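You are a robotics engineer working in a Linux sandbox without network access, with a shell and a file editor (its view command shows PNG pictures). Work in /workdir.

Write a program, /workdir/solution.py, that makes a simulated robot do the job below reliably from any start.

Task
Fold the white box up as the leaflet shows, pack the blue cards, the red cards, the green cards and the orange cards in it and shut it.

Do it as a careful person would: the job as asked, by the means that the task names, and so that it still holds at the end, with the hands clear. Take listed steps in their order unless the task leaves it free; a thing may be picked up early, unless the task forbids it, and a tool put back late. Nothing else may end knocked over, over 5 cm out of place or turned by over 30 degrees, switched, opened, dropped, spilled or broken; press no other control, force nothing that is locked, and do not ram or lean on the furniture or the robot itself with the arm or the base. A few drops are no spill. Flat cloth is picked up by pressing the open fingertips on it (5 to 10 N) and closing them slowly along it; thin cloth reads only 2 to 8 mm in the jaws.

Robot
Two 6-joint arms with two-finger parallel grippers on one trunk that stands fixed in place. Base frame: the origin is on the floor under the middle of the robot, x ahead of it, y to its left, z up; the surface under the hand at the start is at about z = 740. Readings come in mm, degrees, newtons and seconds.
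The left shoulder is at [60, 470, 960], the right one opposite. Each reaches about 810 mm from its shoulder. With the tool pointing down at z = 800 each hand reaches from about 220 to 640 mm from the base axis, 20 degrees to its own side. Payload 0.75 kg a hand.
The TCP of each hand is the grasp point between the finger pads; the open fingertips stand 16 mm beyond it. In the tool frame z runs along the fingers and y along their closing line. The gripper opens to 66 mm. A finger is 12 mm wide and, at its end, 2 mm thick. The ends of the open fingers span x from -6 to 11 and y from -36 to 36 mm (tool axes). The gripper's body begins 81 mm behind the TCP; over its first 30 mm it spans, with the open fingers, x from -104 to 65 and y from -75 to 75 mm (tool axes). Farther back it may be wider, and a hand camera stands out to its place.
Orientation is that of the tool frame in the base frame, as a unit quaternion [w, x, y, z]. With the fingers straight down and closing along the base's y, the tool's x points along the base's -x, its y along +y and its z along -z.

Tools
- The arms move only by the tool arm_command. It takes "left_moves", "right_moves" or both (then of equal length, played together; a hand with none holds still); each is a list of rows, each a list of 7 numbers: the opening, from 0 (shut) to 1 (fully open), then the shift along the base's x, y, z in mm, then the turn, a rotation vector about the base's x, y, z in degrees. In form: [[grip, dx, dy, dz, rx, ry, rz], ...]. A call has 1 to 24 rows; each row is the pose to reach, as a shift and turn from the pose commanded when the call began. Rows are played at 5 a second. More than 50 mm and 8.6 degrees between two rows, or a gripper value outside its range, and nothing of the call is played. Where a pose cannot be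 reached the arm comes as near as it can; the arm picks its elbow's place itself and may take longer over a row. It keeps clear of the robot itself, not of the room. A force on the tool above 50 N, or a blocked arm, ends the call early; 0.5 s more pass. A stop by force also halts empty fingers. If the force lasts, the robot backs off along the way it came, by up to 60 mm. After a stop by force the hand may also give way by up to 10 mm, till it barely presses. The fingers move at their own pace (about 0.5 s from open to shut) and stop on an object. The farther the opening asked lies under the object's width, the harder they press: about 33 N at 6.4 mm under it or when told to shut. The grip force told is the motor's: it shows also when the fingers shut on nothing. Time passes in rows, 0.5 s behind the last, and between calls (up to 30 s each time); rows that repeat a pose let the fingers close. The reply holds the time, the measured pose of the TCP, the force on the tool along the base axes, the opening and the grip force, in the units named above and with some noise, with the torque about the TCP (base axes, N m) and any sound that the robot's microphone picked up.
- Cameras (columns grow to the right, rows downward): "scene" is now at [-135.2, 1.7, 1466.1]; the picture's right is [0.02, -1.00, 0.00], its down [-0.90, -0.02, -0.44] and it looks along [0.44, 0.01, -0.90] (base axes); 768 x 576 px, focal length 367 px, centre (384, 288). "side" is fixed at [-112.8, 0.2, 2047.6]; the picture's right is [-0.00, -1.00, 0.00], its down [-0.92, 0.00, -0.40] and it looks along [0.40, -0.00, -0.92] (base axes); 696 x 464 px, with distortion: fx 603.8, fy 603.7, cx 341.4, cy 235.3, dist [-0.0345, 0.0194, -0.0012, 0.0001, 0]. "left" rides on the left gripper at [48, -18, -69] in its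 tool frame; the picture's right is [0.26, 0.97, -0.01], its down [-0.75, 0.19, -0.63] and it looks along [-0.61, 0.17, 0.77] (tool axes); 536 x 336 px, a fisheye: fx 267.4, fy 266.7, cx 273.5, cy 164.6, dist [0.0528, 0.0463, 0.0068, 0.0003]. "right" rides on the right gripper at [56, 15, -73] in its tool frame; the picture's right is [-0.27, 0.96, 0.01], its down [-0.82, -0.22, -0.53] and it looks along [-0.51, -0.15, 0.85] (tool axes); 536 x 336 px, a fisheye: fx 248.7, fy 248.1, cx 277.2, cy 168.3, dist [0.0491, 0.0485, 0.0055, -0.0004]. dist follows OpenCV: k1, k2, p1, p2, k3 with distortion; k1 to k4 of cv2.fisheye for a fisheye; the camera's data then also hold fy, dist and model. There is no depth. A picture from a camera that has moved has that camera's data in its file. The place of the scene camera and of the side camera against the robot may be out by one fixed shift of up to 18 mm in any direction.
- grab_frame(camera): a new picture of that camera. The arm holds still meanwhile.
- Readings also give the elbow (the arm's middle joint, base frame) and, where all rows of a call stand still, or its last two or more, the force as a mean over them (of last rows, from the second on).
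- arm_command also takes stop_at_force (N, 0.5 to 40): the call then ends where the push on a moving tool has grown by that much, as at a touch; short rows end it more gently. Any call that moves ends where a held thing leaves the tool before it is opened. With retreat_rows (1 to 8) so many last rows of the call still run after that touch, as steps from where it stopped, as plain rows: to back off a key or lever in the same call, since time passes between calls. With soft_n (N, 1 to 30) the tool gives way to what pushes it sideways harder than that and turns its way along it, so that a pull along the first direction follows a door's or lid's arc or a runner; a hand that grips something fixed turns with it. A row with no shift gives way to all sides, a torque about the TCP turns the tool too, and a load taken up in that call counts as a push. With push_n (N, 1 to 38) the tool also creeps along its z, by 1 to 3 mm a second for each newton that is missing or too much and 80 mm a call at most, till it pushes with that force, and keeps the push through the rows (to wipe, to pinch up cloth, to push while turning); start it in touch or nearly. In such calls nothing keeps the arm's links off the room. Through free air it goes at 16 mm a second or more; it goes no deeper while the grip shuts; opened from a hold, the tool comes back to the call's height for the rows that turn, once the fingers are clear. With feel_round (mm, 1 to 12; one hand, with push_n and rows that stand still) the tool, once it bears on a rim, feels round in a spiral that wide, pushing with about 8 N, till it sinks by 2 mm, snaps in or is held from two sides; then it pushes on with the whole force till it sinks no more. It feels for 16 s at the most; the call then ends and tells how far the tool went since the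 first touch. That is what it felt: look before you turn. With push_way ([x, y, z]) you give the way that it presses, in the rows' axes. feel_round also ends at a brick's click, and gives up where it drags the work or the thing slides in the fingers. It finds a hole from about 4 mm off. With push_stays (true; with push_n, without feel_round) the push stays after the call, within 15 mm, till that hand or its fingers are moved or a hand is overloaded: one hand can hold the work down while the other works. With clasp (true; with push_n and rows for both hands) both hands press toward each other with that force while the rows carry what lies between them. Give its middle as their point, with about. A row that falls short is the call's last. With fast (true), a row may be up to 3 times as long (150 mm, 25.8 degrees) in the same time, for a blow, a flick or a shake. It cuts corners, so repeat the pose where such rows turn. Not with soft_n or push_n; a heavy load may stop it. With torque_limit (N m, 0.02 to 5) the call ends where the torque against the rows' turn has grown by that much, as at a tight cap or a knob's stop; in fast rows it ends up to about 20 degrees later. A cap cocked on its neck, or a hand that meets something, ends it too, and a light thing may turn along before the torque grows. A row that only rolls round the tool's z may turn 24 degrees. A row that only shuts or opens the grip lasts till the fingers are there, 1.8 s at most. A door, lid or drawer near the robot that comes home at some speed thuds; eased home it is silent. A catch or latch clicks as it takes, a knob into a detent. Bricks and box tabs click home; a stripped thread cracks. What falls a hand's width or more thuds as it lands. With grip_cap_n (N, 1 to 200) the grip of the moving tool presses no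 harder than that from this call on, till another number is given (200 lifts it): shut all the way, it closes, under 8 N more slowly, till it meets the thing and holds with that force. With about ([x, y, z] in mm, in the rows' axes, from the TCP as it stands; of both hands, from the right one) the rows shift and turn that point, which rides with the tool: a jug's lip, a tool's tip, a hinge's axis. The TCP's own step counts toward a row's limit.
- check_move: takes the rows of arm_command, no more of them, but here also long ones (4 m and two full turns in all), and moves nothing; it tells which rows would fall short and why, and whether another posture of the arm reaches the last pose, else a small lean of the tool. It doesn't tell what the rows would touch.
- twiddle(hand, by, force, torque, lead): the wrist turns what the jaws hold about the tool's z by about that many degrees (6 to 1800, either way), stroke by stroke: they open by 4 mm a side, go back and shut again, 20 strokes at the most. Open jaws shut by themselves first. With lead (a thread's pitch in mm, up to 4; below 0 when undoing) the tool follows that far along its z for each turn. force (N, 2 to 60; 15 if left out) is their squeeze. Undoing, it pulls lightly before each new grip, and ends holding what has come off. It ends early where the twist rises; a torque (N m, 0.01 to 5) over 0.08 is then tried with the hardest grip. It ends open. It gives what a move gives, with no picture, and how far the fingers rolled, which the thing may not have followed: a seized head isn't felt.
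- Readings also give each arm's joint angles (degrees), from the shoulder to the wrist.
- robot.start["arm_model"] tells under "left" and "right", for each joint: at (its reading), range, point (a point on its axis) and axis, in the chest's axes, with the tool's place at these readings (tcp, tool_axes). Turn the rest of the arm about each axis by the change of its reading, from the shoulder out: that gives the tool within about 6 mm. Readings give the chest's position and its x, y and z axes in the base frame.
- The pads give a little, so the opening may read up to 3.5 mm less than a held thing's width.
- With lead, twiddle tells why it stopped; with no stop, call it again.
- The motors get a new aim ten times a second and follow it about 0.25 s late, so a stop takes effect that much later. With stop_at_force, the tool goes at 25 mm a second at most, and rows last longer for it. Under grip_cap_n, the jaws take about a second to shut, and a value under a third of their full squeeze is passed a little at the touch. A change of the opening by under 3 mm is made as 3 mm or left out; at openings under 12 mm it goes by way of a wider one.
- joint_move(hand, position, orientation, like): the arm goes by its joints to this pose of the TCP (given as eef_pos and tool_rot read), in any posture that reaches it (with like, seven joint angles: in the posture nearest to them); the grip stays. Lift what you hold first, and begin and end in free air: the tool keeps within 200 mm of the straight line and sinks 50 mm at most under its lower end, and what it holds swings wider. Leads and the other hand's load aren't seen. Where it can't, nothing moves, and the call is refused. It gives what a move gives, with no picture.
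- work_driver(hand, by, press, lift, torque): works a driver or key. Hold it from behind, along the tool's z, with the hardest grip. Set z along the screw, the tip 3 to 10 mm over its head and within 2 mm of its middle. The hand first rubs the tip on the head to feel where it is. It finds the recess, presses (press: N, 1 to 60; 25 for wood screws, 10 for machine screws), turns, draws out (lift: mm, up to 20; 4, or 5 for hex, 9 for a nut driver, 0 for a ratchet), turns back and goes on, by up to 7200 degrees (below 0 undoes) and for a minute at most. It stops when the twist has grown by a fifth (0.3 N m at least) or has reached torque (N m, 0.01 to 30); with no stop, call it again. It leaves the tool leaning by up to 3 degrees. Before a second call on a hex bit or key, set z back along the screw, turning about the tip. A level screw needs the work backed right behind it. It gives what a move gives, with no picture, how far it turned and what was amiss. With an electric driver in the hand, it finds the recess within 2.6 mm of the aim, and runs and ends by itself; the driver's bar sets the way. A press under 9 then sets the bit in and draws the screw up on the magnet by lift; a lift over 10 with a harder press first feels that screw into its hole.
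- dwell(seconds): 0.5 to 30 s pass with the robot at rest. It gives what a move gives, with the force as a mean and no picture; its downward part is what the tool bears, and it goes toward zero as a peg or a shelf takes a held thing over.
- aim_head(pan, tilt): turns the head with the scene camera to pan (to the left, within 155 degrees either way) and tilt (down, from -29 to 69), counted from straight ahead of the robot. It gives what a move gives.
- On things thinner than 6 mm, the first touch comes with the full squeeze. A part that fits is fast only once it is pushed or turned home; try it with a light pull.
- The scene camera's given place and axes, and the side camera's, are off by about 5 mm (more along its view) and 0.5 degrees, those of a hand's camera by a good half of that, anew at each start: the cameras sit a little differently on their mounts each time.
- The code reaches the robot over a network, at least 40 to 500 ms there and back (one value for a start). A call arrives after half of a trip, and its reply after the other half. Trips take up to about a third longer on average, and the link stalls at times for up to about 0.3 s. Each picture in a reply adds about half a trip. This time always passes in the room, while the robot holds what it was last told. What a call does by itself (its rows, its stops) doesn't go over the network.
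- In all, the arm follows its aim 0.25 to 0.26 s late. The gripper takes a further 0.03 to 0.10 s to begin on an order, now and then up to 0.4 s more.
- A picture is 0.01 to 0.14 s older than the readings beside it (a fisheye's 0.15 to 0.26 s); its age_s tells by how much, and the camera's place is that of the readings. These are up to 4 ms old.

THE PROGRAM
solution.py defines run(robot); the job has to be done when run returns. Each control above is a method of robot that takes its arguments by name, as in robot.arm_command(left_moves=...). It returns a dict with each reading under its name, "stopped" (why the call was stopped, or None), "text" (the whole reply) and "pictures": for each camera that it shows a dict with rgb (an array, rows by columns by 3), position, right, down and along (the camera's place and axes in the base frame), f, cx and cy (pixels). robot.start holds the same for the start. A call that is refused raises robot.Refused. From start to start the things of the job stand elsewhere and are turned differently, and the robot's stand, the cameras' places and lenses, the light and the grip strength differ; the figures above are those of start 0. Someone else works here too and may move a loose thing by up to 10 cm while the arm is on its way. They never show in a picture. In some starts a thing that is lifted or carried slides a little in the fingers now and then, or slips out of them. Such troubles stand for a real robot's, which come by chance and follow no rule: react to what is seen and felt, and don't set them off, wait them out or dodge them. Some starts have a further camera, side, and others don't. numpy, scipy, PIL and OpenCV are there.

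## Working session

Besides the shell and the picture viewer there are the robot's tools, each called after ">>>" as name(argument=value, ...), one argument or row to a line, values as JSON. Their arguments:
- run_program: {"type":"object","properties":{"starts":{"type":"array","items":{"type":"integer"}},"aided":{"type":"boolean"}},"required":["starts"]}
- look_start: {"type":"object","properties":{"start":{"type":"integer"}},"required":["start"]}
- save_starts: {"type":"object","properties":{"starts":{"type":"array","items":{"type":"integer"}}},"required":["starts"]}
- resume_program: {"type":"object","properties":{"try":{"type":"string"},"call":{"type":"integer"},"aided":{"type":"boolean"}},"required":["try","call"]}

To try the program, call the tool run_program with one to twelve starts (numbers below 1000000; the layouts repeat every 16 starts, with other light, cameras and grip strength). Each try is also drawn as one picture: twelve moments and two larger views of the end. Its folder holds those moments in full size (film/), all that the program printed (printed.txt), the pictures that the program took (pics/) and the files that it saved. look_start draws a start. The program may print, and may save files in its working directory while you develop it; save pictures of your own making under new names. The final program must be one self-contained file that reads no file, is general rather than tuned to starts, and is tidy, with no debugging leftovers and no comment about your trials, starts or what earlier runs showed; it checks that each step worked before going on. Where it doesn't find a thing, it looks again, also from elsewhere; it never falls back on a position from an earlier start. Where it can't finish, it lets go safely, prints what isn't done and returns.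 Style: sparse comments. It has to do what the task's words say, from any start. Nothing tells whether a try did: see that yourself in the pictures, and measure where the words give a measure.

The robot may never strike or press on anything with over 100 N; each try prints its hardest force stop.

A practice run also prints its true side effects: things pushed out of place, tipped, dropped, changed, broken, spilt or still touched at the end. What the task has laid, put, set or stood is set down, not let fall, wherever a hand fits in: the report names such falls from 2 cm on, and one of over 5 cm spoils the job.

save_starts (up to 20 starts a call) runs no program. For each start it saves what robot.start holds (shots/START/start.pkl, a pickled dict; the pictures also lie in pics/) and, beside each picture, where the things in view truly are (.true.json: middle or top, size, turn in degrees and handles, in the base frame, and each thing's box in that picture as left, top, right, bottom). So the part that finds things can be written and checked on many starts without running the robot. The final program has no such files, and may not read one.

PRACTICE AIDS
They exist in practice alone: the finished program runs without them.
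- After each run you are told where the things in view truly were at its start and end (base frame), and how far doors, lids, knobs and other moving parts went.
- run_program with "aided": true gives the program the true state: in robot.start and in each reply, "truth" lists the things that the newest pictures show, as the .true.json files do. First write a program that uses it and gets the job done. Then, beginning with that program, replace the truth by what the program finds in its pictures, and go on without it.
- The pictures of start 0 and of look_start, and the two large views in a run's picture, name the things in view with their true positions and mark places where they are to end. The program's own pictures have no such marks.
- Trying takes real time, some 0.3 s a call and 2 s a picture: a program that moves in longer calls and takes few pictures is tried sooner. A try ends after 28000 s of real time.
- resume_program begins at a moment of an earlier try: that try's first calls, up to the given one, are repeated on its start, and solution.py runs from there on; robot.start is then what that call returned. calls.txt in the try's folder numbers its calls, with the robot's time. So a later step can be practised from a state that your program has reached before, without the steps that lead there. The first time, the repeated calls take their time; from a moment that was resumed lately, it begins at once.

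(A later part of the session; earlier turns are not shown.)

```bash
cd /workdir && sed -n '7,200p' runs/041_start1/log.txt | grep -v CKPT | cut -c1-150 | awk '$1<325'
```

```text
36 packs b(4 -1 0 2) s1.6 r(19 12 -89 -2) s1.6 g(0 -4 2 -2) s1.3 o(-7 3 -1 -2) s1.4
36 grasp blue 0 -55.0 0.0 0
38 inspect 183 b(19 -21 0 -1) s1.6
38 grasp blue 0 -55.0 0.0 0
40 inspect 155 b(5 -2 -1 -1) s1.4
40 grasp blue 0 -56.0 0.0 0
42 inspect 191 b(19 -22 -1 -1) s1.6
42 grasp blue 0 -56.0 0.0 0
44 inspect 156 b(5 -1 -1 -1) s1.4
44 grasp blue 0 -56.0 0.0 0
46 inspect 189 b(19 -22 -1 -1) s1.6
46 grasp blue 0 -56.0 0.0 0
48 inspect 157 b(19 -22 -1 -1) s1.5
53 down (10 370 5) d(1 1 -1) F(0 0 3) g66.0 | 
54 shut (10 370 4) d(1 1 -1) F(0 2 6) g51.7 | 
60 set (5 460 5) d(0 1 -1) F(1 0 6) g51.7 | 
73 look [93, 88, 95] err -13.6 12.6 y-2.5 | (417 -70 746 1 0) 
78 in (154 -57 3) d(-2 -2 1) F(28 4 1) g66.0 | 
85 pried 6 9 (144 -62 29) d(-6 -7 1) F(24 0 2) g66.0 | (413 -72 746 -1 0) Rside=32
87 folded (81 -56 32) d(1 -1 4) F(9 3 2) g24.2 | (411 -74 746 -2 0) Rside=126
94 look [98, 87, 94] err -0.4 0.1 y-0.5 | (413 -74 746 -1 0) Rside=63
104 look [98, 87, 95] err 1.0 0.3 y-0.7 | (420 -70 746 1 0) 
109 in (-153 44 -2) d(4 -6 -4) F(-21 -6 4) g66.0 | 
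114 pried 4 4 (-145 47 25) d(5 -3 -3) F(-15 -2 -1) g66.0 | (422 -69 746 1 0) Lside=34
116 folded (-78 50 30) d(2 0 2) F(-7 -5 7) g24.2 | (424 -68 746 0 0) Lside=134
123 look [84, 84, 94] err 0.1 0.0 y-0.7 | Lside=68
132 pinch (-98 -51 34) d(6 -5 2) F(-5 -9 6) g7.3 | (427 -62 746 4 0) Lbe=-9 Lfe=172 Lside=84
139 look [94, 84, 92] err 0.7 1.9 y0.2 | Lbe=0 Lfe=92 Lside=63
149 look [94, 85, 95] err -1.1 -0.4 y-0.2 | (417 -73 746 1 0) 
158 pinch (-104 49 34) d(-1 3 1) F(-7 13 7) g7.5 | (419 -76 746 0 0) Lbe=172 Lfe=88 Lside=82
165 look [94, 89, 89] err 0.2 -0.2 y-0.7 | (417 -77 746 0 0) Lbe=92 Lside=66
174 pinch (109 -53 37) d(6 -8 4) F(9 1 0) g8.8 | (415 -73 746 -2 0) Rbe=-2 Rfe=172 Rside=71
181 look [90, 85, 83] err -0.1 1.6 y-1.3 | Rfe=92 Rside=60
190 pinch (114 52 45) d(11 6 11) F(-10 10 6) g8.8 | (415 -75 746 -1 0) Rbe=172 Rside=71
197 look [93, 87, 83] err 0.0 0.1 y-0.6 | Rbe=91 Rside=61
202 in (-1 -182 0) d(-1 2 0) F(-7 -19 10) g66.0 | 
208 pried 5 4 (2 -172 37) d(2 1 -1) F(1 -14 0) g66.0 | front=7 inner=14 top=15
209 off (-2 -192 0) d(-2 -1 1) F(-5 -3 9) g66.0 | front=0 inner=-0 top=0
211 grip (0 -131 31) d(0 -1 1) F(6 4 -2) g0.0 | (417 -73 746 -1 0) 
218 look [92, 80, 84] err 0.2 0.1 y-0.6 | 
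218 TROUBLE raising the front wall it did not stay up | 
225 in (-1 -183 1) d(-1 1 1) F(-3 -19 8) g66.0 | 
231 pried 5 4 (2 -171 38) d(2 1 -2) F(1 -13 -1) g66.0 | front=7 inner=14 top=17
232 off (-2 -193 0) d(-2 -3 0) F(-4 -5 10) g64.7 | front=0 inner=0 top=3
234 grip (0 -128 33) d(0 3 3) F(6 8 0) g2.0 | (421 -69 746 0 0) front=11 inner=22 top=54
235 carried (-3 -68 72) d(-3 -6 -5) F(-9 -13 -1) g2.0 | front=92 inner=0 Lfe=96 Rfe=96 top=12
243 look [76, 69, 59] err 0.3 0.1 y-0.7 | (419 -70 746 0 0) front=44 inner=8 Lfe=92 Rfe=92 top=26
245 packs b(8 -2 -1 -2) s1.6 r(14 15 -89 2) s1.5 g(0 -4 2 -2) s1.3 o(-7 3 -1 -2) s1.4
255 look [77, 75, 57] err -0.2 -4.9 y-4.3 | (420 -111 746 1 0) 
260 side (-111 24 6) d(-5 -1 1) F(-3 5 21) g1.8 | (415 -114 746 1 0) Lbe=84 Lside=89
261 located err -1.1 -0.1 y-0.4 ns-21 nbe+7| 
263 corner (54 -56 74) d(7 -6 7) F(11 1 4) g66.0 | front=90 inner=12 Rfe=95 Rside=80 top=39
264 level (57 -54 73) d(9 -6 17) F(-5 -9 19) g65.3 | (416 -111 746 2 0) 
266 rolled (63 -57 56) d(23 -3 27) F(-1 -2 23) g35.2 | (421 -107 746 3 0) Lfe=104 Rfe=120 top=66
272 search -43.7 53.7
274 look [71, 63, 57] err 1.9 2.0 y0.2 fs-18| (418 -92 746 7 0) front=52 inner=8 Lfe=92 Lside=69 Rfe=92 Rside=81 top=37
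274 TROUBLE locking the inner wall it sprang open | 
286 look [88, 70, 75] err 0.6 -2.6 y-2.8 fs-17| (419 -112 746 1 0) 
291 side (-113 24 6) d(-7 -1 1) F(-2 1 22) g1.8 | (413 -115 746 1 0) Lside=90 Rside=63
292 located err -0.9 -0.1 y-0.2 ns-21| 
294 corner (51 -53 70) d(4 -3 3) F(11 3 0) g66.0 | front=89 inner=11 Rside=86 top=50
295 level (49 -48 58) d(2 -1 2) F(-6 -4 7) g66.0 | inner=15 Rfe=94 Rside=87 top=69
297 rolled (43 -58 30) d(3 -3 1) F(-5 0 6) g33.7 | (412 -119 746 -2 0) inner=38 Lfe=90 Rfe=91 Rside=91 top=98
300   !! stopped in row 3 (right hand): the held thing left the tool; the commanded pose is now the []
306   !!  ['heard: click, click']
306 flat (23 -79 7) d(3 -1 1) F(4 2 -1) g8.4 | (413 -117 746 0 0) inner=100 Rside=89 top=81
310 push 15 (21 -80 23) d(1 -1 2) F(-7 -5 20) g8.4 | 
311 push 24 (22 -79 23) d(2 -1 2) F(-6 -4 28) g8.4 | 
312 push 30 (22 -79 23) d(2 -1 2) F(-1 -2 31) g8.4 | 
313 push 35 (22 -79 23) d(2 -1 2) F(-4 -4 34) g8.4 | 
314 push 39 (21 -79 22) d(1 -1 1) F(-4 -3 37) g8.4 | inner=98 top=82
323 look [61, 83, 83] err 0.0 1.0 y-0.7 top-12 inner-18| (428 -113 746 1 0) inner=96
323 TROUBLE locking the inner wall it sprang open | 
```

```bash
cd /workdir && sed -n '7,200p' runs/041_start4/log.txt | grep -v CKPT | cut -c1-150 | awk '$1<180'; echo; cut -c1-150 runs/041_start16/log.txt | awk '$1>180 && $1<235'; echo;  cut -c1-150 runs/041_start11/log.txt | awk '($1>34 && $1<142) || ($1>266 && $1<325)'
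```

```text
36 packs b(-2 3 -1 0) s1.8 r(0 -2 -2 0) s1.4 g(1 -2 -1 0) s1.4 o(-4 3 0 0) s1.4
36 grasp orange 0 -20.0 0.0 0
38 inspect 176 o(-2 1 0 0) s1.6
43 down (35 377 9) d(0 -1 1) F(2 -1 2) g66.0 | 
44 shut (35 377 9) d(0 -1 0) F(1 -2 7) g50.2 | 
50 set (38 399 8) d(1 -1 0) F(-2 0 9) g50.2 | 
63 look [98, 98, 90] err -4.3 4.4 y1.2 | (412 79 740 180 0) 
68 in (154 -59 2) d(-3 -4 0) F(29 2 1) g66.0 | 
78 pried 9 10 (139 -61 30) d(-9 -6 -1) F(25 1 4) g66.0 | (405 79 740 -179 0) Lside=34
80 folded (70 -53 21) d(-9 2 -7) F(10 5 -3) g24.1 | (403 82 740 -178 0) Lside=21
87 look [98, 97, 91] err 0.0 0.5 y-0.2 | 
87 TROUBLE folding the far side it did not stay up | 
99 look [99, 97, 94] err 2.5 -1.3 y-0.5 | (411 76 740 -179 0) 
104 folded (79 -56 31) d(-1 -1 3) F(10 4 2) g24.4 | Lside=135
111 look [98, 98, 94] err 0.3 0.2 y-0.1 | Lside=68
116 in (-155 47 0) d(2 -3 -1) F(-23 -9 7) g66.0 | 
122 pried 5 6 (-146 48 28) d(5 -2 1) F(-18 -1 2) g66.0 | (413 75 740 -179 0) Rside=35
124 folded (-83 51 28) d(-2 1 1) F(-6 -5 5) g24.8 | (416 74 740 -179 0) Rside=130
131 look [97, 98, 93] err 0.0 0.3 y-0.1 | (414 74 740 -179 0) Rside=65
140 pinch (-106 -46 33) d(-1 0 0) F(-4 -4 2) g3.3 | (437 31 740 159 0) Rfe=-2 Rside=50
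145 search -82.5 81.0
147 look [90, 98, 96] err -0.7 1.3 y0.2 | (433 30 740 157 0) Rside=56
147 TROUBLE folding the near front ear it did not stay in | 
151 packs b(-1 4 -1 0) s1.8 r(1 -1 -2 0) s1.4 g(0 -2 -1 0) s1.4 o(-3 3 0 0) s1.5
161 look [98, 98, 95] err -0.0 0.2 y-0.1 | (413 79 740 180 0) 
170 pinch (-88 -77 28) d(17 -31 -4) F(-7 -28 13) g3.3 | (439 34 740 163 0) Rside=47
175 search -64.3 87.4
177 look [94, 98, 96] err 1.8 -10.4 y-6.3 | (431 37 740 160 0) Rside=54
177 TROUBLE folding the near front ear it did not stay in | 

184 in (-1 -182 -1) d(-1 2 -1) F(-6 -21 6) g66.0 | 
190 pried 5 4 (-1 -161 42) d(-1 10 2) F(0 -9 1) g65.0 | inner=15 top=40
191 off (-3 -193 -1) d(-3 -3 -1) F(-4 -4 7) g64.0 | inner=0 top=16
193 grip (2 -129 33) d(2 2 4) F(7 5 0) g1.9 | (416 -79 742 -2 0) inner=7 top=81
194 carried (0 -64 79) d(0 -1 3) F(-8 -11 6) g2.0 | front=96 inner=-7 Lfe=105 Rfe=104 top=16
202 look [71, 63, 58] err 1.2 -0.2 y0.2 | front=46 inner=1 Lfe=92 Rfe=92 top=42
202 == CKPT raising t=423 | 
204 packs b(7 0 0 -6) s2.0 r(1 -1 0 -2) s1.5 g(-1 0 0 -2) s1.6 o(-5 -1 1 -2) s1.6
214 look [89, 69, 43] err 0.8 0.2 y0.4 | (416 -119 742 -1 0) 
219 side (-111 24 5) d(-5 -1 1) F(-1 -2 21) g1.8 | (413 -122 742 -1 0) Lbe=84 Lside=90
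220 located err -0.2 -0.4 y0.6 ns-23 nbe+8| 
222 corner (54 -55 73) d(7 -5 6) F(10 2 3) g65.5 | front=81 inner=4 Rside=81 top=63
223 level (59 -54 71) d(12 -7 15) F(-4 -10 19) g65.8 | Rfe=95 Rside=76
225 rolled (79 -78 56) d(39 -22 27) F(2 -8 24) g33.6 | (398 -145 742 -14 0) front=47 inner=1 Lside=87 Rfe=92 Rside=92 top=42
231 search -70.3 80.6
233 look [69, 62, 64] err 1.6 -0.0 y0.5 | (404 -143 742 -14 0) Lbe=81 Lside=70 Rside=67
233 TROUBLE locking the inner wall it sprang open | 

36 packs b(-1 0 0 1) s1.6 r(-1 -2 0 -3) s1.9 g(-2 -3 -1 1) s1.6 o(-3 2 -1 -3) s1.4
36 grasp green 0 60.0 0.0 0
38 inspect 147 g(-14 -24 0 0) s1.4
38 grasp green 0 61.0 0.0 0
40 inspect 203 g(-2 -1 0 0) s1.7
40 grasp green 0 61.0 0.0 0
42 inspect 145 g(-15 -23 -1 0) s1.3
42 grasp green 0 60.0 0.0 0
44 inspect 200 g(-2 -1 1 0) s1.7
44 grasp green 0 62.0 0.0 0
46 inspect 146 g(-14 -24 1 0) s1.3
46 grasp green 0 62.0 0.0 0
48 inspect 204 g(-2 -1 0 0) s1.7
48 TROUBLE laying the box ready the green cards are out of reach | 
52 packs b(-1 0 0 1) s1.6 r(-1 -2 0 -3) s1.9 g(-3 -2 -1 1) s1.6 o(-3 2 -1 -3) s1.4
52 grasp green 0 60.0 0.0 0
54 inspect 147 g(-4 -5 0 0) s1.3
59 down (-173 336 5) d(-2 0 -1) F(1 0 2) g66.0 | 
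60 shut (-173 336 5) d(-2 1 -1) F(0 0 5) g53.6 | 
66 set (-173 364 5) d(-2 2 -1) F(0 0 8) g53.6 | 
69 grasp red 0 85.0 0.0 0
71 inspect 189 r(1 1 0 0) s1.6
75 down (61 -260 5) d(-1 1 1) F(1 0 3) g66.0 | 
76 shut (61 -261 5) d(-1 0 1) F(-1 -1 2) g53.6 | 
80 set (59 -288 5) d(0 0 1) F(-2 -1 8) g53.6 | 
91 search -53.5 90.1
93 look [90, 91, 95] err -1.1 -1.7 y-1.0 | (434 -39 751 -7 0) 
95 packs b(-1 0 0 1) s1.5 r(-5 4 1 -3) s1.7 g(-4 -3 -1 -3) s1.6 o(-3 3 -1 -3) s1.4
105 look [91, 89, 96] err -3.3 -5.1 y-0.3 | (425 -51 751 -5 0) 
107 packs b(0 0 0 1) s1.5 r(-3 4 1 -3) s1.8 g(-4 -3 -1 -3) s1.6 o(-3 3 -1 -3) s1.4
117 look [93, 89, 95] err -3.0 -4.9 y-1.2 | (420 -58 751 -4 0) 
127 look [90, 86, 96] err -4.0 -6.0 y-1.1 | (418 -62 751 -3 0) 
127 TROUBLE laying the box ready the box did not slide | 
131 packs b(0 0 0 1) s1.6 r(-3 4 1 -3) s1.8 g(-4 -3 -1 -3) s1.6 o(-3 3 -1 -3) s1.4
141 look [89, 88, 96] err -3.2 -4.7 y-2.1 | (416 -65 751 -3 0) 
141 == CKPT laying t=238 | 
268 packs b(0 0 0 1) s1.5 r(-3 4 1 -3) s1.8 g(-4 -3 -1 -3) s1.5 o(-3 3 -1 -3) s1.4
278 look [91, 72, 58] err 0.2 -4.5 y-2.9 | (419 -96 751 -3 0) Lfe=90
288 look [95, 70, 60] err 0.5 -5.5 y-3.4 | (418 -104 751 -3 0) 
293 side (-111 26 6) d(-5 1 1) F(-3 5 25) g2.0 | (415 -104 751 -3 0) front=43 Lbe=82 Lside=90
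294 located err -0.6 0.2 y0.2 ns-22 nbe+8| 
296 corner (51 -52 69) d(4 -2 2) F(12 4 1) g66.0 | front=90 inner=7 Rfe=94 Rside=85 top=53
297 level (50 -49 60) d(3 -2 4) F(-2 -4 8) g66.0 | inner=10 Rside=87 top=69
299 rolled (45 -56 32) d(5 -1 3) F(-3 1 6) g34.4 | front=88 inner=44 Rfe=90 Rside=90 top=92
301   !! stopped in row 3 (right hand): the held thing left the tool; the commanded pose is now the []
309 flat (22 -79 6) d(2 -1 0) F(3 2 1) g8.4 | (417 -106 752 -3 0) front=90 inner=110 Rside=88 top=71
313 push 15 (22 -80 25) d(2 -2 4) F(-6 -6 21) g8.4 | 
314 push 24 (22 -80 24) d(2 -1 3) F(-5 -5 27) g8.4 | inner=103 top=78
315   !!  ['heard: click, click']
315 push 30 (22 -80 24) d(2 -2 3) F(-2 -3 30) g8.4 | inner=101 top=80
324 look [59, 72, 77] err -0.1 0.5 y-0.2 top-8 inner-22| (419 -108 751 -3 0) 
324 TROUBLE locking the inner wall it sprang open | 
```

```bash
cd /workdir && ls && wc -l src/* && cat build
```

```text
build
dev
dry
lg
m
mkexp
mont.py
old
pics
runs
shots
smoke
solution.py
src
start0
sub.py
  246 src/a_core.py
  373 src/b_vision.py
  104 src/b_y_packs.py
   90 src/c_rig.py
  398 src/d_job.py
  349 src/e_steps.py
 1560 total
#!/usr/bin/env python3
# ./build            -> final solution.py (debug lines stripped)
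# ./build e3 [RUN:ckpt] -> dev build with dev/hook.py and dev/e3.py (main(job, resumed)); prints try/call to resume
import sys,glob,re,zlib,base64,pickle,os
os.chdir('/workdir')
src=''.join(open(f).read() for f in sorted(glob.glob('src/*.py')))
open('dev/lib.py','w').write(src+open('dev/hook.py').read().replace("open('log.txt', 'w')","__import__('sys').stdout"))
if len(sys.argv)==1:
    src=''.join(l for l in src.splitlines(True) if not re.match(r'\s*(DBG|SHOW|CKPT|PIC|KEEP)\(',l))
else:
    res=None
    if len(sys.argv)>2:
        r,c=sys.argv[2].split(':'); d=sorted(glob.glob(f'runs/{r}' if '_' in r else f'runs/{r}_*'))[-1]; b=open(f'{d}/ck_{c}.pkl','rb').read()
        res=(c,base64.b64encode(zlib.compress(b)).decode()); print('resume',d,'call',pickle.loads(b)[0])
    src+=open('dev/hook.py').read()+'RESUME = %r\n'%(res,)+'UNTIL = %r\nTRIES = %s\n'%(os.environ.get('UNTIL'),os.environ.get('TRIES',3))+open('dev/prim.py').read()+open(f'dev/{sys.argv[1]}.py').read()
compile(src,'solution.py','exec')
open('solution.py','w').write(src)
```

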